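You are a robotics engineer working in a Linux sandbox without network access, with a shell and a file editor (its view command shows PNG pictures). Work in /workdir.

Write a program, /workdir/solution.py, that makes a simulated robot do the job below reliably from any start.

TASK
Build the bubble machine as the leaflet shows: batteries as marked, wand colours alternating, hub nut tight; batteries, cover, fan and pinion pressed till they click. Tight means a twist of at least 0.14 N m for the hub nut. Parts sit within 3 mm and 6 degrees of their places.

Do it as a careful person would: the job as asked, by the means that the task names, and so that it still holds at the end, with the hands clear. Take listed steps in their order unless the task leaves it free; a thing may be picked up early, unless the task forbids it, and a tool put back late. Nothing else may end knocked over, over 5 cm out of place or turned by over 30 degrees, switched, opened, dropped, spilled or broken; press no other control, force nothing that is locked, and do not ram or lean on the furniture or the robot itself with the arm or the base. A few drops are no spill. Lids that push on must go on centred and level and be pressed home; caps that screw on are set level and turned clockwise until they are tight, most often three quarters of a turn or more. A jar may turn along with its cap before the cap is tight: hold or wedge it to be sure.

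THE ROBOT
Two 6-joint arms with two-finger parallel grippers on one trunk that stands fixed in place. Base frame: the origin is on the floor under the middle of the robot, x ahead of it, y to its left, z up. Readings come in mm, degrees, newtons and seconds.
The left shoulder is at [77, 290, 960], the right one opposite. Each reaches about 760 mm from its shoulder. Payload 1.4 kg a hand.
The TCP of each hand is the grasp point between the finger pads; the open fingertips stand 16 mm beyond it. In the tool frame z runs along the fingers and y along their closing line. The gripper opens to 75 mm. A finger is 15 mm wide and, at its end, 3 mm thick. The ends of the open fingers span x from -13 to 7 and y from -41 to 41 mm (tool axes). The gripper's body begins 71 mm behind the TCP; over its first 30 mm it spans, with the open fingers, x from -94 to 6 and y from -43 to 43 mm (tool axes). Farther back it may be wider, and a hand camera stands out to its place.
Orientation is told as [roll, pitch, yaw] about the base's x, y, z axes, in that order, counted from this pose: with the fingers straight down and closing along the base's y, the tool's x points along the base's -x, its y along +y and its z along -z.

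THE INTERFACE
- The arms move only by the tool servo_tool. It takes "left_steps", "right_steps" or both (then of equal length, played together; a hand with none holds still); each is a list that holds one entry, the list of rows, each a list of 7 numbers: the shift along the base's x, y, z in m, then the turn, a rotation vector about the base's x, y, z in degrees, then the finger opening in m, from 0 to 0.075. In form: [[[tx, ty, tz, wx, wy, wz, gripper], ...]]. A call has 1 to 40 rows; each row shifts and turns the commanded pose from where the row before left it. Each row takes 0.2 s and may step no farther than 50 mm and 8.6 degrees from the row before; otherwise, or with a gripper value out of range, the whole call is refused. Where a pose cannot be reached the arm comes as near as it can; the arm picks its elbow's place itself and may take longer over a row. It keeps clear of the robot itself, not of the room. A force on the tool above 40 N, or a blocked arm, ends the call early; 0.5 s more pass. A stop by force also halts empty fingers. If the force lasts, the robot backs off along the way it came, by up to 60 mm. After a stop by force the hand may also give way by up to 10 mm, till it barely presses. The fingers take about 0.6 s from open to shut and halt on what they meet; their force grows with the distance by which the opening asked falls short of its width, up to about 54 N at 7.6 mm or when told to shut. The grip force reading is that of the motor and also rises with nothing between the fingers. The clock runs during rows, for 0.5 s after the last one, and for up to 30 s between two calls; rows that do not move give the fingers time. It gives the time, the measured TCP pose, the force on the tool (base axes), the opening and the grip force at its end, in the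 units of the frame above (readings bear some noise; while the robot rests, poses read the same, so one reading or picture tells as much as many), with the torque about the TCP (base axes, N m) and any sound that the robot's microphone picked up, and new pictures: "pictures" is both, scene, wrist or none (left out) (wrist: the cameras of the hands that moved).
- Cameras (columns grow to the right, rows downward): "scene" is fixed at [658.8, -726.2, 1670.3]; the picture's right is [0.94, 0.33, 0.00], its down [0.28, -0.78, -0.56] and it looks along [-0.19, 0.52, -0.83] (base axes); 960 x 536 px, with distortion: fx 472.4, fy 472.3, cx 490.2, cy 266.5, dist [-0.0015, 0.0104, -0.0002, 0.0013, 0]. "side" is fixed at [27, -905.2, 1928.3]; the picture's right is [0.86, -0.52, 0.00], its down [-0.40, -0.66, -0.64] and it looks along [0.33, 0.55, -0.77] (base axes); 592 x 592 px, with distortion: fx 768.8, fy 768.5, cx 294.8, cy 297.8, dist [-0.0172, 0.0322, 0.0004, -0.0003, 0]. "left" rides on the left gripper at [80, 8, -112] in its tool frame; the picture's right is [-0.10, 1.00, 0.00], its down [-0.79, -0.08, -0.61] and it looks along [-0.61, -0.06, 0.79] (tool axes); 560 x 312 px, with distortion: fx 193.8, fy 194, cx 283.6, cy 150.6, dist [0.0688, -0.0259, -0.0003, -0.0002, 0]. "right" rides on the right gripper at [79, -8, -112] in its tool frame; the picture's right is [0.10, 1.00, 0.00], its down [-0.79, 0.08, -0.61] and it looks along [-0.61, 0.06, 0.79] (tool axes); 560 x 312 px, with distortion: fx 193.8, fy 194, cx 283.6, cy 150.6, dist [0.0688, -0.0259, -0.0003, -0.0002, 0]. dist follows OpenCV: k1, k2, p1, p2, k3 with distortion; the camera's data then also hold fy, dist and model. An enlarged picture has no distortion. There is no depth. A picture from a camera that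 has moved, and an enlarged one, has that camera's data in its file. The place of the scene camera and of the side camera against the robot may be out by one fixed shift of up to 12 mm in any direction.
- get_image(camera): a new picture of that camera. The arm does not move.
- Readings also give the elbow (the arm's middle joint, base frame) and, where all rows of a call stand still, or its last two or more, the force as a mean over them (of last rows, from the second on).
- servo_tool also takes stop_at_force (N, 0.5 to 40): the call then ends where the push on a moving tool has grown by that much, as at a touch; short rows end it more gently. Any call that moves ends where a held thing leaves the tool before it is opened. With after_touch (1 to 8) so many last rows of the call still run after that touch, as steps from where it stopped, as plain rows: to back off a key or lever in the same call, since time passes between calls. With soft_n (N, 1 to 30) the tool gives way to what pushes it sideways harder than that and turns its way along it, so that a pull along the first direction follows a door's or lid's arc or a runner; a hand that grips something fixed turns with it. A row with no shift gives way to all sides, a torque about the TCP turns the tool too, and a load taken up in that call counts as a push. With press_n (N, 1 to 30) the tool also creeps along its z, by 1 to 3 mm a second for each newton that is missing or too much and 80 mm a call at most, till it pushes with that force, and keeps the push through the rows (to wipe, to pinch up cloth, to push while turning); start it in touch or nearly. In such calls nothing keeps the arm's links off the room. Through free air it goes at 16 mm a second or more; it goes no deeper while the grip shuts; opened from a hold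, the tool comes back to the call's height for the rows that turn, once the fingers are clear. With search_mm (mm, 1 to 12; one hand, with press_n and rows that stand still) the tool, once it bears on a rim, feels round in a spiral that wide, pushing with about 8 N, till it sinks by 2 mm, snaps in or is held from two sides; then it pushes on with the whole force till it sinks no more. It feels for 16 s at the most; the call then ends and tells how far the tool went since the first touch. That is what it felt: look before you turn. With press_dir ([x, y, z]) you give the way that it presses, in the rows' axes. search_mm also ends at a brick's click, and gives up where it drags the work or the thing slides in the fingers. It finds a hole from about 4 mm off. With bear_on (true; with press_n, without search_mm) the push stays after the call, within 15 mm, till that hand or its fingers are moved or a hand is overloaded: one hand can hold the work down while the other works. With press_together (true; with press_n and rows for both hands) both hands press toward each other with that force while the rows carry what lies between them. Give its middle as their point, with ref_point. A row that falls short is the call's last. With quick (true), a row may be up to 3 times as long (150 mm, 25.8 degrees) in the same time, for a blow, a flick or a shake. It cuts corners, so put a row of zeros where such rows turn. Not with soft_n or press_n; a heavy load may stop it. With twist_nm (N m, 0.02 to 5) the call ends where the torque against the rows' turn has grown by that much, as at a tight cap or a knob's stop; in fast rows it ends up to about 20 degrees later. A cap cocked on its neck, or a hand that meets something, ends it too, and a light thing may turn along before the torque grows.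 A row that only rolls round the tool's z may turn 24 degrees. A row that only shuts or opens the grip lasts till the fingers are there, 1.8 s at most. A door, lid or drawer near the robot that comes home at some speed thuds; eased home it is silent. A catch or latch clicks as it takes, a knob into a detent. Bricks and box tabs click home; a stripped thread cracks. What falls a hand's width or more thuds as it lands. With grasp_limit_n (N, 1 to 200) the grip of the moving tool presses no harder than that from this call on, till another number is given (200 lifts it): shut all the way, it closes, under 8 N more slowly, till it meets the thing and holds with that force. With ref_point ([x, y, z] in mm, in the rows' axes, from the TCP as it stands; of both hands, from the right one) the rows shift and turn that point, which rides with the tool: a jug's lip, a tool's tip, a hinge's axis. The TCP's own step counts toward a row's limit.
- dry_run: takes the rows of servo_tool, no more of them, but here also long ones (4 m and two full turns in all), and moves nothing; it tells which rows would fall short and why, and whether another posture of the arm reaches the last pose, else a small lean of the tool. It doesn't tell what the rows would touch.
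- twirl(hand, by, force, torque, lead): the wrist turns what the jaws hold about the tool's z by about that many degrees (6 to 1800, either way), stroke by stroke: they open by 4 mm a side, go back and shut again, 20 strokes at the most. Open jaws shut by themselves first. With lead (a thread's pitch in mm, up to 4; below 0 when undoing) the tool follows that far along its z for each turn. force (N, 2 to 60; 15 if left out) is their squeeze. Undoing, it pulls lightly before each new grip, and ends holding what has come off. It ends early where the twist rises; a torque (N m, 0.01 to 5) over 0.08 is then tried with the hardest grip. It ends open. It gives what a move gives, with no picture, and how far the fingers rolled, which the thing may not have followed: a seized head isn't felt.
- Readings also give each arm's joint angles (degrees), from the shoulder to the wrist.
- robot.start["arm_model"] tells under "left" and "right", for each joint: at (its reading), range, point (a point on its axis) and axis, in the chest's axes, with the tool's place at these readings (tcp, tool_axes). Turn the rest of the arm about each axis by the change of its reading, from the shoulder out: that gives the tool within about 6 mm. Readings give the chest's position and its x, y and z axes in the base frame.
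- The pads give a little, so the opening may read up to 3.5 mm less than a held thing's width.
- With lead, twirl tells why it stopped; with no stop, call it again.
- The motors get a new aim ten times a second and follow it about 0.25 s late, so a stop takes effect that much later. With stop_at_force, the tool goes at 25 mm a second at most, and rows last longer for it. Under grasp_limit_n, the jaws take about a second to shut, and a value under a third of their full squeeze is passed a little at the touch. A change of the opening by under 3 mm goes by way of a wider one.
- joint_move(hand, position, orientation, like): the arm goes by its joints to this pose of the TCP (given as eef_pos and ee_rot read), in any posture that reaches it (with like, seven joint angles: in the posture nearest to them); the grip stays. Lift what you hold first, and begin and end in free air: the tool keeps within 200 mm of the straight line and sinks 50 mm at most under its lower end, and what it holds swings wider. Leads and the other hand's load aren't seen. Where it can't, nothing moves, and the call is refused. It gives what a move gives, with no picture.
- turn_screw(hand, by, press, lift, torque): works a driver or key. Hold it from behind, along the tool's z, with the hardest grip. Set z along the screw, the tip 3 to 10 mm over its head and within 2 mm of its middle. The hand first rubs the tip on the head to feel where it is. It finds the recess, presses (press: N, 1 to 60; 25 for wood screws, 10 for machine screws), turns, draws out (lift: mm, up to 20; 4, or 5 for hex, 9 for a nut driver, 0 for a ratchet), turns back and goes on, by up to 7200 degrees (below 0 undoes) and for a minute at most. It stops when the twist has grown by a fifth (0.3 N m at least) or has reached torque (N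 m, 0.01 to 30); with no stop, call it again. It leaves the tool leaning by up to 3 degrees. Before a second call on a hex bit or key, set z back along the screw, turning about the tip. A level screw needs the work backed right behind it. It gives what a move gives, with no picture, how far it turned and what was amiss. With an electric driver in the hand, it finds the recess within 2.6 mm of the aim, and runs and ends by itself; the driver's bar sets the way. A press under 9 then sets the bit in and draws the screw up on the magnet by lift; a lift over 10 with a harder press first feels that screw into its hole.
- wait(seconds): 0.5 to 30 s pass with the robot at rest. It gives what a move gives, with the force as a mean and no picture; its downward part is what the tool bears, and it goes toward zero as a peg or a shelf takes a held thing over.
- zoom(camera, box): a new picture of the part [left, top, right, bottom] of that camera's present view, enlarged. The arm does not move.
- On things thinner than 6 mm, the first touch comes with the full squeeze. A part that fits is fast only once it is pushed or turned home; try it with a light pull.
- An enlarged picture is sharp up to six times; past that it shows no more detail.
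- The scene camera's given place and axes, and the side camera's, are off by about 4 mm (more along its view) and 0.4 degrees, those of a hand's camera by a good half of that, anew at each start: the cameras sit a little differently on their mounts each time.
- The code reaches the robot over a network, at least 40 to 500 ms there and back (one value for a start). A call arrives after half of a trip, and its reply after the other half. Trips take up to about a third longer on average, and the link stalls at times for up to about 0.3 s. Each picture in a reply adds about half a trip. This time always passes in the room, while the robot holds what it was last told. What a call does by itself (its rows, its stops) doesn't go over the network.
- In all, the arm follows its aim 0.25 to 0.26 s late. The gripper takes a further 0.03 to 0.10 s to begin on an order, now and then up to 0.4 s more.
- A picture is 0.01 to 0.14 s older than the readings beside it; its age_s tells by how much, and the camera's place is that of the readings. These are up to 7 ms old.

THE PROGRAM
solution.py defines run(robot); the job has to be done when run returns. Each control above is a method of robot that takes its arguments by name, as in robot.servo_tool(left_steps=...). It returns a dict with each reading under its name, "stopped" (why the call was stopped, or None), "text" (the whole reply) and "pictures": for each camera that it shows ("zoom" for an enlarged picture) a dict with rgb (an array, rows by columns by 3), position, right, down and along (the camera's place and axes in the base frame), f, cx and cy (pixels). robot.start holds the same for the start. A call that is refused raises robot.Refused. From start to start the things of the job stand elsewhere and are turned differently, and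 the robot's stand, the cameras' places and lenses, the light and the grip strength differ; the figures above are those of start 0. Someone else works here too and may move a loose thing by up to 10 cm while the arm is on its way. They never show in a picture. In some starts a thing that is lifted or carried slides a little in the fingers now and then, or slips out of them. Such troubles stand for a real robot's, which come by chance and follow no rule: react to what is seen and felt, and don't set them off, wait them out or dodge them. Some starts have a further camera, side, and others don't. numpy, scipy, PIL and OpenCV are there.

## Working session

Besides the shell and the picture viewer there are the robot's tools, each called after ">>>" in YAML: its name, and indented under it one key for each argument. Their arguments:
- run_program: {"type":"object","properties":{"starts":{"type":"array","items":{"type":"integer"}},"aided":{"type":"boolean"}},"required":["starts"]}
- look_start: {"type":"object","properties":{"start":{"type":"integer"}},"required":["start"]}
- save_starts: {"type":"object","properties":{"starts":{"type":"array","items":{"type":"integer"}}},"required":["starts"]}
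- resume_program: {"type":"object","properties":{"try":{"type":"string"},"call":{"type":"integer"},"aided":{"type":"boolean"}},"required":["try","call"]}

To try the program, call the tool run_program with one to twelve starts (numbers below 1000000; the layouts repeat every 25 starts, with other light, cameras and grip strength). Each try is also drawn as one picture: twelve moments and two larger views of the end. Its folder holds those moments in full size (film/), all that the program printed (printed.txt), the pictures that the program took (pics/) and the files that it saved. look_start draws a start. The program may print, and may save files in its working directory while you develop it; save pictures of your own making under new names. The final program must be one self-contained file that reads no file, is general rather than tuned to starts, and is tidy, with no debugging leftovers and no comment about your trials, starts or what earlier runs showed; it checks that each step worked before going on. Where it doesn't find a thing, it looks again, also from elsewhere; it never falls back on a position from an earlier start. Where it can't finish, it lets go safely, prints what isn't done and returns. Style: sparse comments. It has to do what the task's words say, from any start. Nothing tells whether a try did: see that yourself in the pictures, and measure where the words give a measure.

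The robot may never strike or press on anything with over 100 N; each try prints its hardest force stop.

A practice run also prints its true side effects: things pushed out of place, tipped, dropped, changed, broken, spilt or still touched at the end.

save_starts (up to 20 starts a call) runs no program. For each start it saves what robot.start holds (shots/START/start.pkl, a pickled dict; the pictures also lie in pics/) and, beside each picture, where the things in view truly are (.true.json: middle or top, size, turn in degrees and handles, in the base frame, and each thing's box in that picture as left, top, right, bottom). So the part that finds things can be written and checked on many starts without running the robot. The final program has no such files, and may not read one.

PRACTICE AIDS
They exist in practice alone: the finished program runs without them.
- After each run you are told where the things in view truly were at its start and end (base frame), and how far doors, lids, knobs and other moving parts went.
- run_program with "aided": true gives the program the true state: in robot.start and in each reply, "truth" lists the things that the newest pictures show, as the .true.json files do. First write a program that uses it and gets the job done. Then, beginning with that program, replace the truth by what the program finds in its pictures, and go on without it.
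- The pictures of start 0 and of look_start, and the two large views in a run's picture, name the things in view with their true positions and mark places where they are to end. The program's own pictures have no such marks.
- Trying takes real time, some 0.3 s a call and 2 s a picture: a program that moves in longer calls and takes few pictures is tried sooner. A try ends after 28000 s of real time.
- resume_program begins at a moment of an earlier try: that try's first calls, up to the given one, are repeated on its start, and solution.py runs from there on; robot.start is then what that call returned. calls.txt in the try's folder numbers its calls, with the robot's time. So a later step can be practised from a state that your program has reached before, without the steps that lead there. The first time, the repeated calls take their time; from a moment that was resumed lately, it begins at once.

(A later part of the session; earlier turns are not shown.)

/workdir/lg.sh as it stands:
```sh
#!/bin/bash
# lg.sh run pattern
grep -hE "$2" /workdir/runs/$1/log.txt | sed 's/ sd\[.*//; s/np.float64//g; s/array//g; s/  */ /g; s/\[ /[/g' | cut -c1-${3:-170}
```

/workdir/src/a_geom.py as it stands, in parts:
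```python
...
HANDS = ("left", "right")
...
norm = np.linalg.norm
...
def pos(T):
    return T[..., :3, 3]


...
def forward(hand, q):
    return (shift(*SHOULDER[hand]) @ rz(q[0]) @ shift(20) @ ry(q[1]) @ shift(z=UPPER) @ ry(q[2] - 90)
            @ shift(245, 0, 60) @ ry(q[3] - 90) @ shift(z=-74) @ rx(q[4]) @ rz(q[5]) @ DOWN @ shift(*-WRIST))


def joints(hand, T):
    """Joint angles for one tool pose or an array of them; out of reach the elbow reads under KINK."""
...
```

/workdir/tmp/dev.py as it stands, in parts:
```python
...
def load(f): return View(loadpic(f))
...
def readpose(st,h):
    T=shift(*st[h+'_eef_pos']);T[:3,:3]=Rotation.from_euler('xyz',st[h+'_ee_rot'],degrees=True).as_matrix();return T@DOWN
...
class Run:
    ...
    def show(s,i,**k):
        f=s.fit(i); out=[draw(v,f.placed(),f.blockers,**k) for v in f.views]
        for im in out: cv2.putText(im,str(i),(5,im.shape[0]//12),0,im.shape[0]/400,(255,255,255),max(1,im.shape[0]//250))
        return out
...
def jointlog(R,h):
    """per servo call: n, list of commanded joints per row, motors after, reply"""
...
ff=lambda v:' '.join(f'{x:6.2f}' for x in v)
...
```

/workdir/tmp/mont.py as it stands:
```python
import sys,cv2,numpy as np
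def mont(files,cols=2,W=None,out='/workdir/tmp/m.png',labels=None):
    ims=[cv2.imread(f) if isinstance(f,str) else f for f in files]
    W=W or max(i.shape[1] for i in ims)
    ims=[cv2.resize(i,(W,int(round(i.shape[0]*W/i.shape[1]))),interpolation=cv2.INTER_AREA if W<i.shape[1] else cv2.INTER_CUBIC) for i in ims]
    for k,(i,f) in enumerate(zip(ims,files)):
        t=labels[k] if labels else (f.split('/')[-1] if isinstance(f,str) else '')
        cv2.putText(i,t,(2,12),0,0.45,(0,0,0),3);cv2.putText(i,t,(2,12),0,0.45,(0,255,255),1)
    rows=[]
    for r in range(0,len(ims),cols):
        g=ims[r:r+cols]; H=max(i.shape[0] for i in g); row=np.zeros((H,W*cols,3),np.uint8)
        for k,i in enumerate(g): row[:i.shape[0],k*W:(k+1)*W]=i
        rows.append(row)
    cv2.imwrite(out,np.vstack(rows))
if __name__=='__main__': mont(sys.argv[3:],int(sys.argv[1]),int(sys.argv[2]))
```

```bash
cd /workdir; for s in 0 2 18; do echo == $s; ./lg.sh 019_start$s "PLAN|FETCH|DRAG|SETBACK|PECK|RESULT|BASE MOVED|gone|pulled|touch" 130 | head -50; done; cat runs/019_start11/log.txt | cut -c1-300 | head -20
```

```text
== 0
[48 88s] PLAN battery [('left', 14, (9.5), ([-13., 43., 96., 38., -15., -74.]), ([-30., 57., 66., 41., -8., -58.]))]
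[82 145s] RESULT battery [-0.06 -0.05 -0.28 -0.99 0. -0.37] #40 score 0.74 n244 d[-0.12 -0.07 0.03 -0.13 -0.08 0.02]
[82 145s] PLAN battery [('left', 14, (9.3), ([-24., 32., 117., 31., -10., -85.]), ([-33., 54., 72., 41., -3., -55.]))]
[118 203s] RESULT battery [0.16 -0.06 0.05 -1.47 0.01 -0.15] #59 score 0.71 n240 d[-0.42 0.07 -0.58 -0.21 -0.59 -0.03]
[118 203s] PLAN cover [('left', 65, (8.3), ([-37., 37., 107., 21., 15., 48.]), ([-30., 55., 68., 39., 10., 31.]))]
[150 247s] RESULT cover [-0.39 0.81 0.23 -0.12 0.27 0.06] #77 score 0.76 n263 d[0.56 0.19 -0.03 0.09 -0.1 -0.04]
[150 247s] PLAN gear motor [('left', 28, (12.2), ([22., 21., 144., -23., -14., -15.]), ([-32., 64., 57., 23., -18., -20.]))]
[152 254s] gone fan motor
[186 301s] RESULT gear motor [0.44 -0.36 0.16 -0.01 -0.04 0. ] #96 score 0.57 n438 d[-0.03 -0.06 0.35 -0.46 0.4 0. ]
[197 315s] PLAN fan motor [('left', 24, (12.8), ([1., 38., 113., -11., -1., 1.]), ([-46., 67., 50., 24., 10., 15.]))]
[228 372s] RESULT fan motor [-0.24 0.89 -3.44 0.34 0.08 -0. ] #116 score 0.45 n419 d[-0.24 -0.12 1.25 -0.22 0.13 -0.15]
[228 372s] SETBACK it does not sit right
[229 372s] PLAN fan motor [('right', 24, (8.1), ([19., 47., 85., 30., 1., -2.]), ([19., 46., 84., 30., 1., -2.]))]
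[264 433s] RESULT fan motor [-0.19 -0.04 0.09 0.04 -0.64 -0. ] #136 score 0.59 n464 d[0.17 0.14 -0.09 -0.03 -0.45 -0.02]
[264 433s] PLAN pinion [('left', 13, (11.9), ([26., 16., 148., 4., -38., -70.]), ([-34., 59., 62., 19., -4., -2.]))]
[291 487s] SETBACK stopped in row 4 (left hand): the arm was blocked (hand on something outside); the commanded pose is now the me
[291 487s] SETBACK again it sits badly in the fingers
[297 501s] PLAN pinion [('right', 13, (10.6), ([26., 71., 45., 39., -24., -43.]), ([25., 49., 78., 18., 3., 0.]))]
[304 514s] SETBACK it is not where it was
[308 520s] PLAN pinion [('right', 13, (11.8), ([26., 72., 43., 39., -24., -43.]), ([25., 49., 78., 18., 3., 1.]))]
[313 532s] SETBACK it is not where it was
[317 539s] PLAN pinion [('right', 13, (10.7), ([26., 71., 45., 39., -24., -43.]), ([25., 49., 78., 18., 3., 0.]))]
[322 550s] SETBACK it is not where it was
[326 557s] PLAN pinion [('right', 13, (10.7), ([26., 71., 45., 38., -24., -43.]), ([25., 49., 78., 18., 3., 1.]))]
[331 569s] SETBACK it is not where it was
[335 575s] PLAN pinion [('right', 13, (11.7), ([26., 71., 43., 39., -24., -43.]), ([25., 49., 78., 18., 3., 0.]))]
[340 587s] SETBACK it is not where it was
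[344 594s] PLAN pinion [('right', 13, (10.4), ([26., 69., 47., 38., -24., -43.]), ([25., 49., 78., 18., 3., 1.]))]
[349 606s] SETBACK it is not where it was
[353 612s] PLAN pinion [('right', 13, (10.6), ([26., 71., 45., 38., -24., -43.]), ([25., 49., 78., 18., 3., 1.]))]
[358 624s] SETBACK it is not where it was
[362 630s] PLAN pinion [('right', 13, (12.7), ([26., 72., 43., 39., -24., -43.]), ([25., 49., 78., 18., 3., 1.]))]
[367 643s] SETBACK it is not where it was
[371 649s] PLAN pinion [('right', 13, (11.1), ([26., 71., 44., 39., -24., -43.]), ([25., 49., 78., 18., 3., 1.]))]
[376 660s] SETBACK it is not where it was
[380 667s] PLAN pinion [('right', 13, (10.6), ([26., 70., 46., 38., -24., -43.]), ([25., 49., 78., 18., 3., 0.]))]
[385 678s] SETBACK it is not where it was
[389 685s] PLAN pinion [('right', 13, (13.6), ([27., 67., 54., 29., -28., -42.]), ([25., 46., 86., 8., 3., 0.]))]
[394 698s] SETBACK it is not where it was
== 2
[65 85s] FETCH yellow wand None
[65 85s] DRAG yellow wand [-31.16 76.62 53.83 -7.34 4.45 -60.18] [-74.52 66.69 0. ] [41.3 4.45 4.78]
[70 107s] touch [-0.69 -1.39 -2.44 -0.5 0.33 -0.19] [-1.46 0. 5.85]
[71 114s] pulled [-72.49 56.01 2.07 -1.68 -0.67 -1.9 ] [4.73 -4.22 2.71]
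[76 129s] FETCH yellow wand None
[76 129s] DRAG yellow wand [-30.38 64.02 77.9 -15.79 4.67 -59.72] [-36.46 103.78 0. ] [41.19 4.98 4.68]
[82 152s] touch [-0.47 -1.54 -1.96 -0.5 -0.11 -0.17] [0.65 -0.52 5.34]
[83 159s] pulled [-38.75 89.1 -3.04 -1.66 -0.45 -2.61] [1.31 -2.92 2.84]
[87 166s] FETCH yellow wand 8.11
[112 196s] PLAN battery [('left', 14, (8.6), ([-37., 46., 94., 27., -4., -21.]), ([-31., 57., 67., 40., -6., -58.]))]
[126 215s] BASE MOVED [-4.46 2.08 -1.57 0. -0.01 1.55]
[147 238s] RESULT battery [-0.02 -0.21 -0.13 0.11 0. 0.16] #53 score 0.66 n255 d[-0.2 0.3 0.16 -0.02 0.71 0.06]
[147 238s] PLAN battery [('left', 14, (8.3), ([-28., 31., 117., 21., -11., -49.]), ([-33., 49., 80., 33., -6., -54.]))]
[182 275s] RESULT battery [-0.13 -0.02 -0.17 -0.8 -0.02 0.89] #72 score 0.64 n246 d[-0.07 0.25 -0.05 -0.23 0.23 -0.1 ]
[182 275s] PLAN cover [('left', 65, (8.0), ([18., 19., 138., 3., -6., -17.]), ([-31., 54., 70., 38., 11., 33.]))]
[215 314s] RESULT cover [-0.28 0.04 2.4 0.55 -0.64 0.19] #90 score 0.54 n318 d[-0.23 0.01 2.13 -0.96 -0.54 0.01]
[215 314s] PLAN gear motor [('left', 28, (11.8), ([14., 21., 145., -25., -8., -9.]), ([-33., 61., 61., 20., -16., -18.]))]
[249 362s] RESULT gear motor [-0.11 -0.53 0.08 0.06 -0.09 0. ] #108 score 0.53 n432 d[-0.11 -0.76 -0.19 -0.08 0.13 0.15]
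[249 362s] PLAN fan motor [('right', 24, (10.3), ([46., 70., 47., 30., -3., -4.]), ([19., 38., 104., 5., 1., 3.]))]
[281 409s] RESULT fan motor [0.46 0.25 0.14 -0.18 -0.14 0. ] #127 score 0.59 n428 d[0.03 -0.03 0.15 -0.29 0.17 -0. ]
[281 409s] PLAN pinion [('right', 13, (9.0), ([49., 62., 62., 28., 0., 2.]), ([27., 55., 65., 32., -3., -4.]))]
[315 457s] RESULT pinion [-0.05 0.05 0.32 0.01 -0.67 -0. ] #150 score 0.42 n257 d[-0.13 -0.26 -0.04 0.72 -1.13 0.3 ]
[315 457s] PLAN fan [('left', 44, (12.9), ([-11., 43., 112., -21., -6., -4.]), ([-49., 63., 58., 17., 22., 25.]))]
[320 465s] SETBACK it is not where it was
[324 470s] gone wick holder
[324 470s] PLAN fan [('left', 44, (13.2), ([-12., 42., 112., -20., -5., -4.]), ([-49., 63., 57., 18., 22., 24.]))]
[329 478s] SETBACK it is not where it was
[333 482s] PLAN fan [('left', 44, (13.2), ([-12., 42., 112., -20., -5., -4.]), ([-49., 63., 57., 19., 22., 25.]))]
[338 490s] SETBACK it is not where it was
[342 494s] PLAN fan [('left', 44, (13.2), ([-12., 42., 112., -20., -5., -4.]), ([-49., 63., 57., 18., 22., 24.]))]
[347 503s] SETBACK it is not where it was
[351 507s] PLAN fan [('left', 44, (13.2), ([-12., 42., 112., -20., -4., -4.]), ([-49., 63., 57., 18., 22., 24.]))]
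[356 515s] SETBACK it is not where it was
[360 519s] gone wick holder
[360 519s] PLAN fan [('left', 44, (13.2), ([-12., 42., 112., -20., -5., -4.]), ([-49., 63., 57., 18., 22., 24.]))]
[365 527s] SETBACK it is not where it was
[369 531s] PLAN fan [('left', 44, (13.2), ([-12., 42., 112., -20., -4., -4.]), ([-49., 63., 57., 18., 22., 24.]))]
[374 539s] SETBACK it is not where it was
[378 543s] PLAN fan [('left', 44, (13.2), ([-12., 42., 112., -20., -5., -4.]), ([-49., 63., 57., 18., 22., 24.]))]
[383 551s] SETBACK it is not where it was
[387 555s] PLAN fan [('left', 44, (13.2), ([-12., 42., 112., -20., -5., -4.]), ([-49., 63., 57., 18., 22., 24.]))]
[392 563s] SETBACK it is not where it was
[396 567s] PLAN fan [('left', 44, (13.2), ([-12., 42., 112., -20., -5., -4.]), ([-49., 63., 57., 18., 22., 24.]))]
[401 576s] SETBACK it is not where it was
[405 580s] PLAN fan [('left', 44, (13.2), ([-12., 42., 112., -20., -5., -4.]), ([-49., 63., 57., 18., 22., 24.]))]
[410 588s] SETBACK it is not where it was
[414 592s] PLAN fan [('left', 44, (13.2), ([-12., 42., 112., -20., -5., -4.]), ([-49., 63., 57., 18., 22., 24.]))]
[419 600s] SETBACK it is not where it was
== 18
[58 75s] PLAN battery [('left', 14, (9.5), ([-42., 30., 121., 9., -6., -17.]), ([-33., 61., 59., 41., -13., -62.]))]
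[91 119s] RESULT battery [0.01 0.05 0.08 -1.1 -0.01 -0.24] #40 score 0.67 n254 d[0.03 0.17 -0.07 -0.23 0.15 -0. ]
[91 119s] PLAN battery [('left', 14, (9.5), ([-38., 45., 92., 34., -20., -69.]), ([-35., 55., 70., 35., -13., -60.]))]
[130 164s] RESULT battery [-0.1 0.04 -0.15 -0.92 -0.01 0.15] #59 score 0.61 n255 d[-0.09 0.22 0.09 0.06 0.29 0.02]
[130 164s] PLAN cover [('left', 65, (9.2), ([11., 53., 77., 34., 18., 46.]), ([-36., 59., 62., 38., 13., 29.]))]
[165 213s] RESULT cover [-0.09 -0.08 1.39 0.27 -0.77 0.5 ] #77 score 0.50 n302 d[-0.38 -0.11 1.04 -0.93 -0.35 -0.03]
[165 213s] PLAN gear motor [('right', 28, (10.4), ([36., 30., 120., 10., -3., -4.]), ([19., 63., 53., 48., 13., 31.]))]
[178 236s] BASE MOVED [-21.24 -10.34 -13.49 -1.58 2.32 0.52]
[183 245s] SETBACK the machine is not where it was
[194 260s] BASE MOVED [20.92 10.38 -0. -0. 0. -0.48]
[194 260s] PLAN gear motor [('right', 28, (10.6), ([-23., 42., 99., 20., 0., 5.]), ([19., 64., 52., 49., 12., 31.]))]
[227 294s] RESULT gear motor [-0.11 0.75 0. 0.52 -0.34 0. ] #109 score 0.49 n470 d[-0.29 0.5 -0.15 0.41 -0.44 -0. ]
[227 294s] PLAN fan motor [('right', 24, (13.0), ([64., 74., 43., 23., -3., -1.]), ([14., 35., 116., -11., -3., -1.]))]
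[230 305s] gone fan motor
[230 305s] SETBACK something has been moved
[235 317s] PLAN fan motor [('right', 24, (12.9), ([64., 74., 45., 22., -3., -1.]), ([14., 35., 116., -11., -2., -1.]))]
[238 329s] gone fan motor
[238 329s] gone fan duct
[238 329s] SETBACK something has been moved
[243 342s] PLAN fan motor [('right', 24, (12.8), ([64., 73., 46., 21., -3., -1.]), ([14., 35., 116., -11., -2., -1.]))]
[246 354s] gone fan motor
[246 354s] SETBACK something has been moved
[251 366s] PLAN fan motor [('right', 24, (12.6), ([64., 72., 47., 21., -2., -1.]), ([14., 35., 116., -11., -2., -1.]))]
[292 425s] SETBACK stopped in row 3 (right hand): the held thing left the tool; the commanded pose is now the measured one
[296 429s] gone wick holder
[2 11s] SAID stops so far: 1, the hardest at 68 N | stopped in row 27 (right hand): the force on the tool passed its limit at 68 N (the readings are from after the stop); the commanded pose is now the measured one
[2 11s] Traceback (most recent call last):
  File "solution.py", line 1945, in run
    globals().get("experiment", _run)(Spy(robot))
    ~~~~~~~~~~~~~~~~~~~~~~~~~~~~~~~~~^^^^^^^^^^^^
  File "solution.py", line 1841, in run
    builder.prepare()
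    ~~~~~~~~~~~~~~~^^
  File "solution.py", line 1446, in prepare
    self.survey()
    ~~~~~~~~~~~^^
  File "solution.py", line 1416, in survey
    self.park(arm, parks)
    ~~~~~~~~~^^^^^^^^^^^^
  File "solution.py", line 1236, in park
    self.travel(arm, goal)
    ~~~~~~~~~~~^^^^^^^^^^^
  File "solution.py", line 1231, in travel
    arm.follow(path, rest=1)
    ~~~~~~~~~~^^^^^^^^^^^^^^
```

```bash
cd /workdir/tmp; cat > q.py <<'E'
from dev import *
R=Run('019_start11')
st=pickle.load(open('/workdir/shots/11/start.pkl','rb'))
for h in HANDS: print(h,st[h+'_eef_pos'],st[h+'_ee_rot'],joints(h,readpose(st,h)))
for n,name,a,r in R.L['calls']:
    print(n,name); print(r['text'][:900])
for k,Q,m,r in jointlog(R,'right'):
    for q in Q[::2]: print(ff(q),ff(pos(forward('right',q))))
E
python q.py; ls ../runs/019_start11/film
```

```text
left [265.6, 65.4, 990.5] [-0.2, -0.4, -0.2] [-43.31  15.18  84.87  79.52   0.13  43.11]
right [291.8, -160.8, 1024.6] [0.4, 0.2, 0.1] [ 26.55   8.84  84.9   86.26   0.45 -26.45]
1 servo_tool
t: 4.4
left_eef_pos: [219.0, 481.5, 991.9]
left_ee_rot: [0.0, -0.6, 40.1]
left_ft_force: [1.5, 0.4, 0.1]
left_moment: [-0.01, 0.02, 0.03]
left_width: 75.1
left_grip_force: 0.1
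left_joint angles: [-47.4, 2.2, 0.0, 99.5, 77.7, 90.0, -7.4]
left_elbow: [80.1, 321.9, 1224.0]
right_eef_pos: [291.9, -161.0, 1024.6]
right_ee_rot: [0.4, 0.2, 0.1]
right_ft_force: [0.2, -0.6, -0.5]
right_moment: [0.0, 0.02, 0.04]
right_width: 75.1
right_grip_force: 0.0
right_joint angles: [26.5, 8.8, 0.0, 85.0, 86.2, 89.5, 26.4]
right_elbow: [113.9, -273.1, 1221.0]
left joints allow a turn about the tool's z of: [110.0, -130.0]
chest position: [0.0, -0.1, 960.0]
chest axes: [[1.0, 0.0, 0.0], [0.0, 1.0, 0.0], [0.0, 0.0, 1.0]]
2 servo_tool
t: 10.6
left_eef_pos: [218.6, 481.1, 991.7]
left_ee_rot: [0.1, -0.4, 40.1]
left_ft_force: [0.4, -0.5, -0.8]
left_moment: [-0.01, 0.03, 0.0]
left_width: 75.1
left_grip_force: 0.1
left_joint angles: [-47.4, 2.2, 0.0, 99.6, 77.7, 90.1, -7.3]
left_elbow: [80.1, 321.9, 1224.0]
right_eef_pos: [368.3, -119.8, 766.9]
right_ee_rot: [2.7, -6.2, -0.2]
right_ft_force: [-1.7, -1.5, 0.2]
right_moment: [-0.01, -0.02, 0.03]
right_width: 75.1
right_grip_force: 0.1
right_joint angles: [27.3, 35.9, 0.0, 108.2, 29.1, 90.5, 27.3]
right_elbow: [215.1, -220.1, 1174.0]
right joints allow a turn about the tool's z of: [90.0, -150.0]
chest position: [0.1, -0.1, 960.0]
chest axes: [[1.0, 0.0, -0.0001], [0.0, 1.0, 0.0], [0.0001, 0.0, 1.0]]
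stops so far: 1, the hardest at 68 N
stopped in row 27 (right hand): the force on the tool passed its limit at 68 N (the readings are from after the stop); the commanded pose is 
 26.55  10.00  83.98  87.00   0.45 -26.45 293.00 -160.20 1023.40
 26.56  12.91  82.32  86.99   0.45 -26.46 300.90 -156.20 1016.30
 26.55  18.48  79.11  87.01   0.45 -26.45 315.40 -149.00 1001.30
 26.55  26.12  74.72  87.01   0.45 -26.46 333.60 -139.90 977.40
 26.56  35.11  69.55  87.01   0.45 -26.46 352.00 -130.70 944.80
 26.56  44.56  64.13  87.01   0.44 -26.46 367.00 -123.20 905.90
 26.55  53.54  58.98  87.00   0.44 -26.45 376.50 -118.50 865.30
 26.55  61.19  54.60  86.99   0.45 -26.45 380.50 -116.50 828.50
 26.55  66.74  51.42  86.99   0.45 -26.45 380.90 -116.30 800.90
 26.56  69.65  49.75  86.99   0.44 -26.46 380.20 -116.60 786.20
 26.52  62.26  64.09  72.14   0.40 -26.45 384.50 -114.90 770.70
 26.45  50.93  87.78  43.64   0.30 -26.42 393.30 -111.30 743.50
 26.38  44.69 107.50  14.05   0.25 -26.35 402.10 -107.70 716.30
 26.30  45.47 123.03 -18.39   0.24 -26.27 410.90 -104.10 689.10
 26.17  55.92 131.77 -53.72   0.31 -26.18 419.70 -100.60 661.90
 26.03  74.76 130.10 -87.01   0.44 -26.13 428.40 -97.10 634.80
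 25.58  72.27 132.04 -80.42   0.42 -25.96 414.30 -107.70 625.70
 25.45  68.88 135.55 -65.63   0.45 -25.94 365.40 -131.90 600.50
 25.28  68.52 135.09 -49.91   0.47 -25.86 316.50 -156.10 575.30
 25.08  71.81 131.22 -34.42   0.43 -25.73 267.60 -180.40 550.20
00_0s.png
01_0s.png
02_0s.png
03_11s.png
04_11s.png
05_11s.png
06_11s.png
07_11s.png
08_11s.png
09_11s.png
10_11s.png
11_11s.png
```

View /workdir/runs/019_start11/film.png

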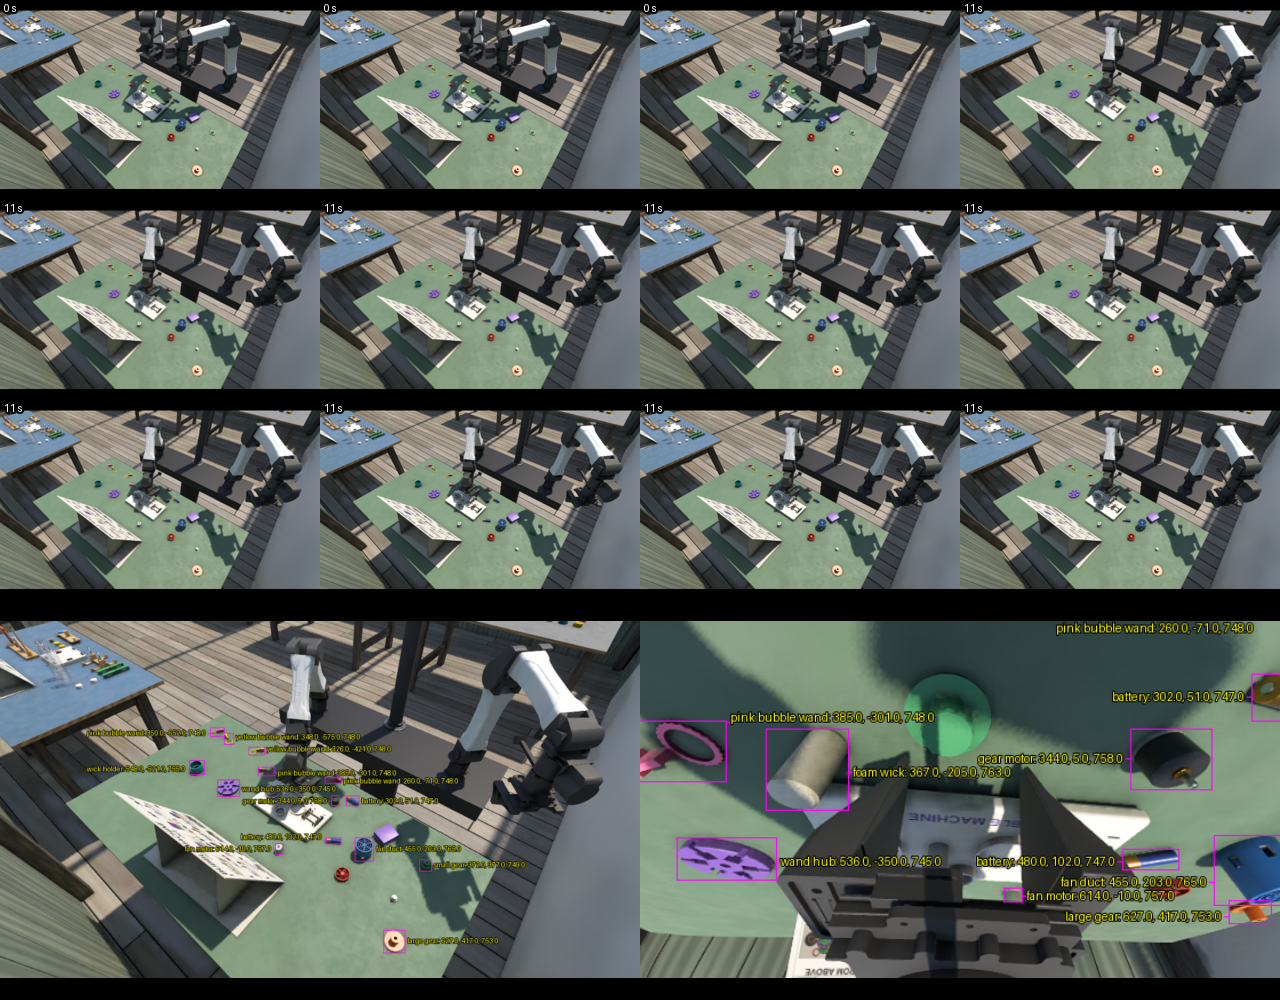

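```bash
cd /workdir; ./lg.sh 019_start0 "^\[(2[0-2][0-9]|2[6-9][0-9]|30[0-9]) " 190 | grep -v "pick miss" | head -110
```

```text
[200 329s] measure fan motor #99 score 0.77 n455 d[-1.08 0.81 -0.36 -0.01 0.1 -0. ]
[202 332s] measure fan motor #100 score 0.78 n437 d[1.95 -0.74 0.31 0.01 -0.33 0. ]
[204 335s] measure fan motor #101 score 0.72 n422 d[-0.18 -0.56 -0.42 0.02 -0.07 0. ]
[207 338s] measure fan motor #102 score 0.70 n417 d[0.08 0.01 0.51 -0.05 -0.09 0. ]
[208 341s] gripped 22.70 24 [-0.22 -0.18 -0.37]
[210 346s] base #103 score 0.52 n874 d[-0.16 -0.21 2.57 -0.24 0.05 0.42]
[211 346s] slid? #104 score 0.73 n354 d[0.59 0. 0.12 -0.17 0.08 0.14]
[211 346s] in hand fan motor #105 score 0.73 n355 d[0.58 0. 0.13 -0.17 0.07 0.14]
[215 356s] locate left #106 score 0.53 n1648 d[0.91 -1.5 6.98 -0.5 -0.35 0.53]
[216 356s] locate right #107 score 0.55 n1142 d[0.85 -0.61 -3.47 -0.48 0.48 0.45]
[216 356s] in hand fan motor #108 score 0.57 n513 d[-0.26 -0.08 0.69 -0.09 0.48 0.07]
[216 356s] aim [0.49 0.19 16.58 0.65 0.27 -0.54] [1.1 -0.2 0.7]
[218 360s] locate left #109 score 0.25 n504 d[-0.88 0.71 -0.52 -0.21 0.06 0.04]
[218 360s] in hand fan motor #110 score 0.71 n304 d[0.36 0.1 -0.79 -0.06 -0.36 0.05]
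[219 362s] lower 4.67 [0.11 0.62 5.77 0.23 -0.32 -0.21] [-1.5 2.1 -0.5]
[220 364s] lower -4.00 [1.02 0.25 4.48 0.21 -0.53 -0.11] [-3.4 2.7 4.8]
[221 365s] press 5 [-1.86 2.2 -4.83 0.74 0.19 -0.31] [-0.19 0.16 3.64] [-0.01 -0.03 0. ]
[223 367s] locate left #111 score 0.16 n493 d[-0.3 1.25 0.9 -0.16 -0.15 0.03]
[224 367s] locate right #112 score 0.63 n842 d[-0.85 0.16 -0.13 -0.06 -0. -0.14]
[224 367s] in hand fan motor #113 score 0.61 n229 d[-0.97 -0.12 1.38 0.05 -0.43 -0.06]
[224 367s] seated [0.04 0.88 -4.69 0.46 -0.14 -0.22] [-2.28 2.22 1.84]
[227 372s] locate left #114 score 0.23 n722 d[0.16 1.08 -0.79 -0.7 0.25 -0.24]
[228 372s] locate right #115 score 0.57 n1160 d[-0.08 -0.04 -0.01 -0.03 0.03 -0.02]
[228 372s] RESULT fan motor [-0.24 0.89 -3.44 0.34 0.08 -0. ] #116 score 0.45 n419 d[-0.24 -0.12 1.25 -0.22 0.13 -0.15]
[228 372s] SETBACK it does not sit right
[229 372s] base #117 score 0.60 n865 d[-0.08 0.24 -0. -0. 0. 0.05]
[229 372s] PLAN fan motor [('right', 24, (8.1), ([19., 47., 85., 30., 1., -2.]), ([19., 46., 84., 30., 1., -2.]))]
[260 428s] locate left #132 score 0.55 n930 d[-0.3 0.74 -0.48 0.02 0. 0.07]
[260 428s] in hand fan motor #133 score 0.63 n269 d[-0.14 0. 0.22 -0.03 -0.22 0.01]
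[260 428s] seated [-0.41 -0.08 0.18 0.29 -0.27 -0.12] [0.41 0.52 4.03]
[263 433s] locate right #134 score 0.51 n715 d[0.64 0.3 1.24 -0.09 0.03 -0.07]
[264 433s] locate left #135 score 0.51 n1126 d[0.04 0.27 -0.09 0. 0.06 0.02]
[264 433s] RESULT fan motor [-0.19 -0.04 0.09 0.04 -0.64 -0. ] #136 score 0.59 n464 d[0.17 0.14 -0.09 -0.03 -0.45 -0.02]
[264 433s] PLAN pinion [('left', 13, (11.9), ([26., 16., 148., 4., -38., -70.]), ([-34., 59., 62., 19., -4., -2.]))]
[266 439s] locate left #137 score 0.38 n146 d[-2.25 1.44 -3.07 0.88 0.58 0.08]
[267 439s] measure pinion #138 score 0.66 n299 d[0.46 -0.61 -0.6 0.02 0.02 -1.53]
[269 443s] measure pinion #139 score 0.57 n285 d[0.45 -0.65 -0.4 -0.05 -0.01 -0.08]
[271 445s] measure pinion #140 score 0.49 n279 d[0.41 -0.56 -0.47 -0.03 0.03 -0.05]
[273 447s] measure pinion #141 score 0.48 n277 d[0.54 -0.7 -0.47 0.06 0.07 0.01]
[274 450s] gripped 11.80 13 [-0.13 0.51 0.91]
[277 461s] base #142 score 0.50 n871 d[-1.51 0.61 -0.72 0.17 0.23 0.47]
[278 461s] slid? #143 score 0.35 n201 d[-1.28 -0.55 0.82 -0.17 -1.87 0.64]
[278 461s] in hand pinion #144 score 0.39 n206 d[0.07 0.14 -1.26 -0.13 -1.16 -0. ]
[282 471s] locate left #145 score 0.56 n1574 d[-0.59 1.11 0.36 0.28 0.37 0.48]
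[283 471s] locate right #146 score 0.58 n868 d[-0.01 -0.31 -1.85 -0.38 0.24 0.2 ]
[283 471s] slid? #147 score 0.36 n216 d[6.34 -0.28 -25.21 0.28 19.46 -0.47]
[283 471s] in hand pinion #148 score 0.36 n216 d[6.34 -0.28 -25.21 0.28 19.46 -0.47]
[283 471s] parent #149 score 0.59 n471 d[0.06 0.1 -0. -0. -0. -0. ]
[283 471s] aim [-20.35 10.98 39.94 9.1 16.37 -0.46] [0.8 0. 1.3]
[285 477s] locate left #150 score 0.57 n366 d[-0.64 -0.72 -1.8 0.01 0. -0.05]
[285 477s] in hand pinion #151 score 0.36 n124 d[0.09 -0.01 0. -0.02 0.03 -0.01]
[285 477s] parent #152 score 0.59 n236 d[-0.13 -0.04 -0. 0. -0. -0. ]
[286 479s] lower 11.58 [0.37 -0.99 13.7 -0.37 -0.18 -0.02] [0.8 -0.4 1. ]
[287 480s] lower 8.08 [0.18 0.13 9.4 -0.19 0.06 0.05] [-1.8 1.6 1.5]
[288 481s] lower 4.58 [0.6 -0.4 6.43 -0.28 -0.12 0.13] [-1. 0.2 0.6]
[289 483s] lower -4.00 [-0.24 -0.08 -2.62 -0.37 -0.18 0.03] [0.6 -0.4 0.4]
[290 485s] press 5 [-3.88 2.52 -10.42 0.22 0.52 -0.1 ] [1.22 -0.84 3.51] [-0.02 0.03 -0.04]
[291 487s] SAID stops so far: 1 | stopped in row 4 (left hand): the arm was blocked (hand on something outside); the commanded pose is now the measured one
[291 487s] SETBACK stopped in row 4 (left hand): the arm was blocked (hand on something outside); the commanded pose is now the measured one
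[291 487s] SETBACK again it sits badly in the fingers
[292 489s] SAID stops so far: 1
[293 489s] base #153 score 0.59 n729 d[-0.24 0.29 0. -0. -0. 0.06]
[294 498s] SAID stops so far: 1
[295 501s] SAID stops so far: 1
[296 501s] locate right #154 score 0.52 n1196 d[-0.39 0.31 -0.31 -0.06 -0.12 -0.13]
[297 501s] PLAN pinion [('right', 13, (10.6), ([26., 71., 45., 39., -24., -43.]), ([25., 49., 78., 18., 3., 0.]))]
[298 507s] SAID stops so far: 1
[299 507s] locate right #155 score 0.48 n845 d[-1.71 0.62 0.2 -0.21 -0.29 -0.09]
[300 507s] measure pinion #156 score 0.71 n285 d[0.61 -0.12 -0.59 0.07 0.12 3.2 ]
[301 511s] SAID stops so far: 1
[302 511s] measure pinion #157 score 0.54 n32 d[0.77 0.25 1.43 0. -0.03 -0.1 ]
[303 514s] SAID stops so far: 1
[304 514s] measure pinion #158 score 0.00 n0 d[0. 0. 0. 0. 0. 0.]
[304 514s] SETBACK it is not where it was
[305 514s] base #159 score 0.56 n740 d[-0.2 0.35 0. -0. -0. 0.07]
[306 520s] SAID stops so far: 1
[307 520s] locate right #160 score 0.51 n1144 d[-0.59 0.27 -0.71 -0.17 -0.14 -0.02]
[308 520s] PLAN pinion [('right', 13, (11.8), ([26., 72., 43., 39., -24., -43.]), ([25., 49., 78., 18., 3., 1.]))]
[309 527s] SAID stops so far: 1
```

```bash
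cd /workdir/tmp; cat > q.py <<'E'
from dev import *
R=Run('019_start0')
ims=[]
for i in (106,109,111): ims+=R.show(i,k=1)
for i in (144,148,158,157): ims+=R.show(i,k=1)
mont(ims,3,530)
E
python q.py
```

```text
(no output)
```

View /workdir/tmp/m.png

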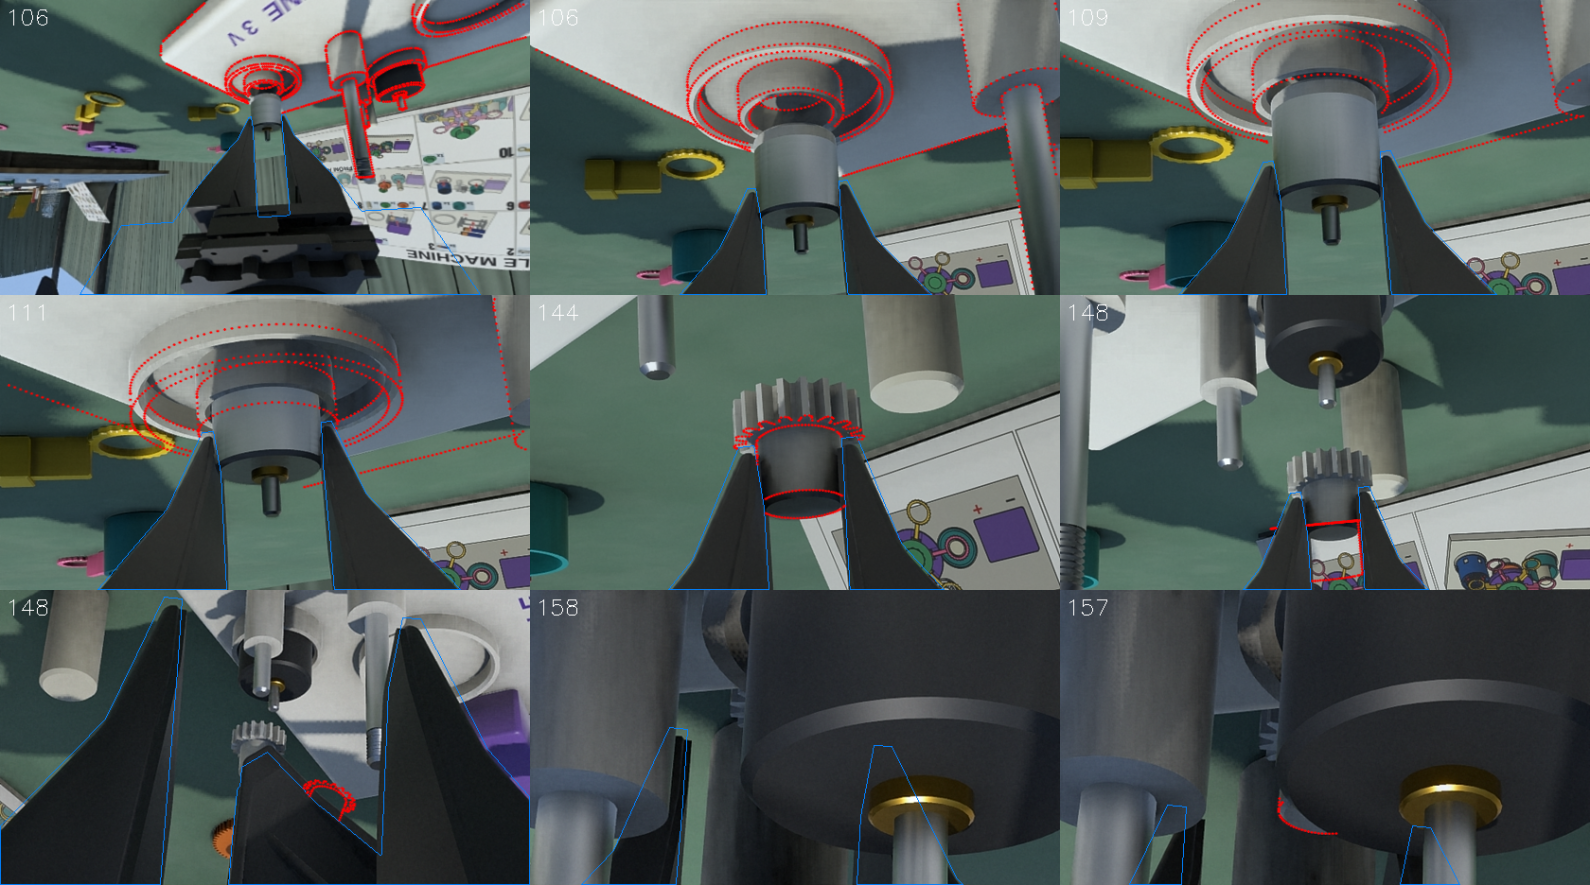

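```bash
cd /workdir/tmp; cat > q.py <<'E'
from dev import *
R=Run('019_start0')
for n,name,a,r in R.L['calls']:
    if 208<=n<=219: print(n,name,[k for k in a if 'steps' in k],[len(a[k][0]) for k in a if 'steps' in k],r.get('t'),r.get('left_eef_pos'),r.get('left_ee_rot'),list(r)[:4] if name=='zoom' else '')
# how often is the arm still moving at the end of its call
for run in ('019_start0','019_start2','019_start18'):
    R=Run(run); last={}; out=[]
    for n,name,a,r in R.L['calls']:
        for h in HANDS:
            if h+'_eef_pos' not in r: continue
            if h+'_steps' in a: last[h]=(n,np.array(r[h+'_eef_pos']),len(a[h+'_steps'][0]))
            elif h in last:
                d=norm(np.array(r[h+'_eef_pos'])-last[h][1])
                if d>1: out.append((last[h][0],last[h][2],round(float(d),1)))
                del last[h]
    print(run,out)
E
python q.py; cd ..; ./lg.sh 019_start2 "^\[3(1[6-9]|2[0-9]) " 150; ./lg.sh 019_start18 "^\[(17[6-9]|18[0-3]|22[89]|230|2[5-9][0-9]) " 150 | grep -vE "pick miss|lower"
```

```text
208 servo_tool ['left_steps'] [2] 340.6 [534.4, 308.9, 769.9] [-0.9, -40.1, 3.0] 
209 servo_tool ['left_steps'] [24] 346.5 [504.2, -142.1, 852.5] [-1.9, -39.6, -27.4] 
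210 get_image [] [] None None None 
211 zoom [] [] None None None ['stopped', 'text', '3.79 times; it has an f, cx and cy of its own']
212 servo_tool ['left_steps'] [4] 350.2 [507.8, -142.3, 815.7] [-2.3, -40.6, -27.1] 
213 servo_tool ['right_steps'] [24] 356.1 [507.4, -140.9, 811.1] [-2.1, -40.1, -27.2] 
214 zoom [] [] None None None ['stopped', 'text', '2.76 times; it has an f, cx and cy of its own']
215 get_image [] [] None None None 
216 zoom [] [] None None None ['stopped', 'text', '6.01 times; it has an f, cx and cy of its own']
217 servo_tool ['left_steps'] [2] 360.0 [505.9, -140.9, 806.4] [-2.7, -40.6, -26.5] 
218 zoom [] [] None None None ['stopped', 'text', '3.52 times; it has an f, cx and cy of its own']
219 servo_tool ['left_steps'] [1] 361.9 [505.4, -143.1, 804.0] [-2.8, -41.0, -26.6] 
019_start0 [(212, 4, 4.8), (262, 5, 1.4), (279, 8, 1.0), (294, 34, 1.0)]
019_start2 [(196, 4, 1.2)]
019_start18 [(111, 18, 1.1), (180, 6, 11.8), (225, 6, 1.2)]
[317 462s] locate left #151 score 0.49 n1241 d[-1.83 1.85 -3.58 0.52 0.12 0.88]
[318 462s] measure fan #152 score 0.83 n71 d[0.98 -0.86 -0.75 -0.01 0.06 -0. ]
[318 462s] pick miss [-2.13 1.18 -60.86] [0.8 -1.9 -1. ]
[320 465s] measure fan #153 score 0.00 n0 d[0. 0. 0. 0. 0. 0.]
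[320 465s] SETBACK it is not where it was
[321 465s] base #154 score 0.66 n1601 d[1.03 0.83 0. -0. 0. 0.2 ]
[323 470s] locate left #155 score 0.47 n1534 d[-2.3 1.71 -2.32 0.92 0.11 0.26]
[324 470s] gone wick holder
[324 470s] PLAN fan [('left', 44, (13.2), ([-12., 42., 112., -20., -5., -4.]), ([-49., 63., 57., 18., 22., 24.]))]
[326 474s] locate left #156 score 0.51 n1198 d[0.05 -0.84 -0.59 -0.41 -0.03 0.55]
[327 474s] measure fan #157 score 0.84 n84 d[0.7 -0.32 -0.15 -0.01 0.11 -0. ]
[327 474s] pick miss [-2.21 2.42 -61.79] [2.1 0.3 -0.5]
[329 478s] measure fan #158 score 0.00 n0 d[0. 0. 0. 0. 0. 0.]
[329 478s] SETBACK it is not where it was
[176 232s] gripped 26.70 28 [-0.54 -0.7 0.54]
[178 236s] base #83 score 0.09 n667 d[-14.67 -0.31 -2.82 -0.2 0.55 4.37]
[178 236s] base #84 score 0.40 n555 d[-21.24 -10.34 -13.49 -1.58 2.32 0.52]
[178 236s] BASE MOVED [-21.24 -10.34 -13.49 -1.58 2.32 0.52]
[179 236s] slid? #85 score 0.69 n440 d[0.86 -0.03 -0. 0.02 0.39 -0.01]
[179 236s] in hand gear motor #86 score 0.69 n440 d[0.86 -0.03 0. 0.02 0.39 -0.01]
[183 245s] locate right #87 score 0.07 n1347 d[0.74 -3.47 -5.68 -1.57 -0.22 -0.02]
[183 245s] SETBACK the machine is not where it was
[230 305s] locate right #110 score 0.17 n822 d[4.77 -4.66 8.54 1.28 -0.98 0.12]
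[230 305s] gone fan motor
[230 305s] SETBACK something has been moved
[250 366s] locate left #118 score 0.39 n188 d[-1.47 4.13 -1.47 0.24 0.23 -0.17]
[251 366s] PLAN fan motor [('right', 24, (12.6), ([64., 72., 47., 21., -2., -1.]), ([14., 35., 116., -11., -2., -1.]))]
[254 378s] locate right #119 score 0.25 n368 d[-3.53 -2.53 11.43 1.69 -0.63 1. ]
[255 378s] measure fan motor #120 score 0.56 n420 d[3.46 7.3 -2.76 -0.18 -0. 0. ]
[257 380s] measure fan motor #121 score 0.57 n426 d[1.22 -1.04 0.43 -0.17 -0.02 0. ]
[259 382s] measure fan motor #122 score 0.62 n398 d[-1.68 0.94 -1. -0.06 0.11 0. ]
[266 388s] measure fan motor #123 score 0.53 n390 d[0.11 0.33 0.82 -0.09 -0.04 0. ]
[271 394s] gripped 22.70 24 [-0.18 -0.25 0.06]
[273 401s] base #124 score 0.54 n644 d[-0.37 -1.75 -1.07 -0.15 -0.05 -0.7 ]
[274 401s] slid? #125 score 0.73 n332 d[-0.32 -0.06 -0.15 -0.12 -0.06 0.12]
[274 401s] in hand fan motor #126 score 0.73 n332 d[-0.32 -0.06 -0.15 -0.12 -0.06 0.13]
[278 410s] locate right #127 score 0.54 n1971 d[-0.9 0.25 -1.27 -0.1 0.17 -0.42]
[279 410s] locate left #128 score 0.48 n1099 d[0.38 -1.01 -0.58 0.08 0.19 0.13]
[279 410s] slid? #129 score 0.54 n455 d[-0.14 0.04 0.23 -0.02 -0.04 0.02]
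[279 410s] in hand fan motor #130 score 0.54 n457 d[-0.12 0.04 0.19 -0.03 -0.07 0.03]
[279 410s] aim [1.45 0.52 18.69 -0.13 0.15 0.44] [-0.9 -0.5 -0.2]
[281 413s] locate right #131 score 0.55 n923 d[-0.41 -0.1 -0.19 0.01 0.01 0.18]
[281 413s] in hand fan motor #132 score 0.60 n312 d[0.23 0.01 -0.4 0.05 0.17 -0.05]
[287 420s] press 5 [-1.4 -0.56 -1.07 -0.09 0.13 -0.05] [-1.12 -0.38 7.48] [-0.02 -0.03 0.01]
[289 421s] locate right #133 score 0.52 n731 d[-0.1 -0.01 -0.61 -0.03 0.17 0.2 ]
[290 421s] locate left #134 score 0.50 n1081 d[0.46 0.41 -0.29 0.02 0.03 0.06]
[290 421s] in hand fan motor #135 score 0.64 n210 d[-0.14 -0.04 0.12 -0.02 -0.44 0.02]
[290 421s] seated [-0.04 0.03 -0.02 0.16 -0.65 -0.16] [-1.6 -0.49 5.43]
[292 425s] SAID stopped in row 3 (right hand): the held thing left the tool; the commanded pose is now the measured one
[292 425s] SETBACK stopped in row 3 (right hand): the held thing left the tool; the commanded pose is now the measured one
[293 425s] base #136 score 0.63 n369 d[0.06 -0.01 -0. -0. 0. 0.06]
[295 429s] locate left #137 score 0.38 n188 d[-1.65 4.88 -0.26 0.21 0.38 -0.14]
[296 429s] gone wick holder
[299 438s] base #138 score 0.62 n1584 d[-0.01 0.05 -0. -0. -0. 0.05]
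```

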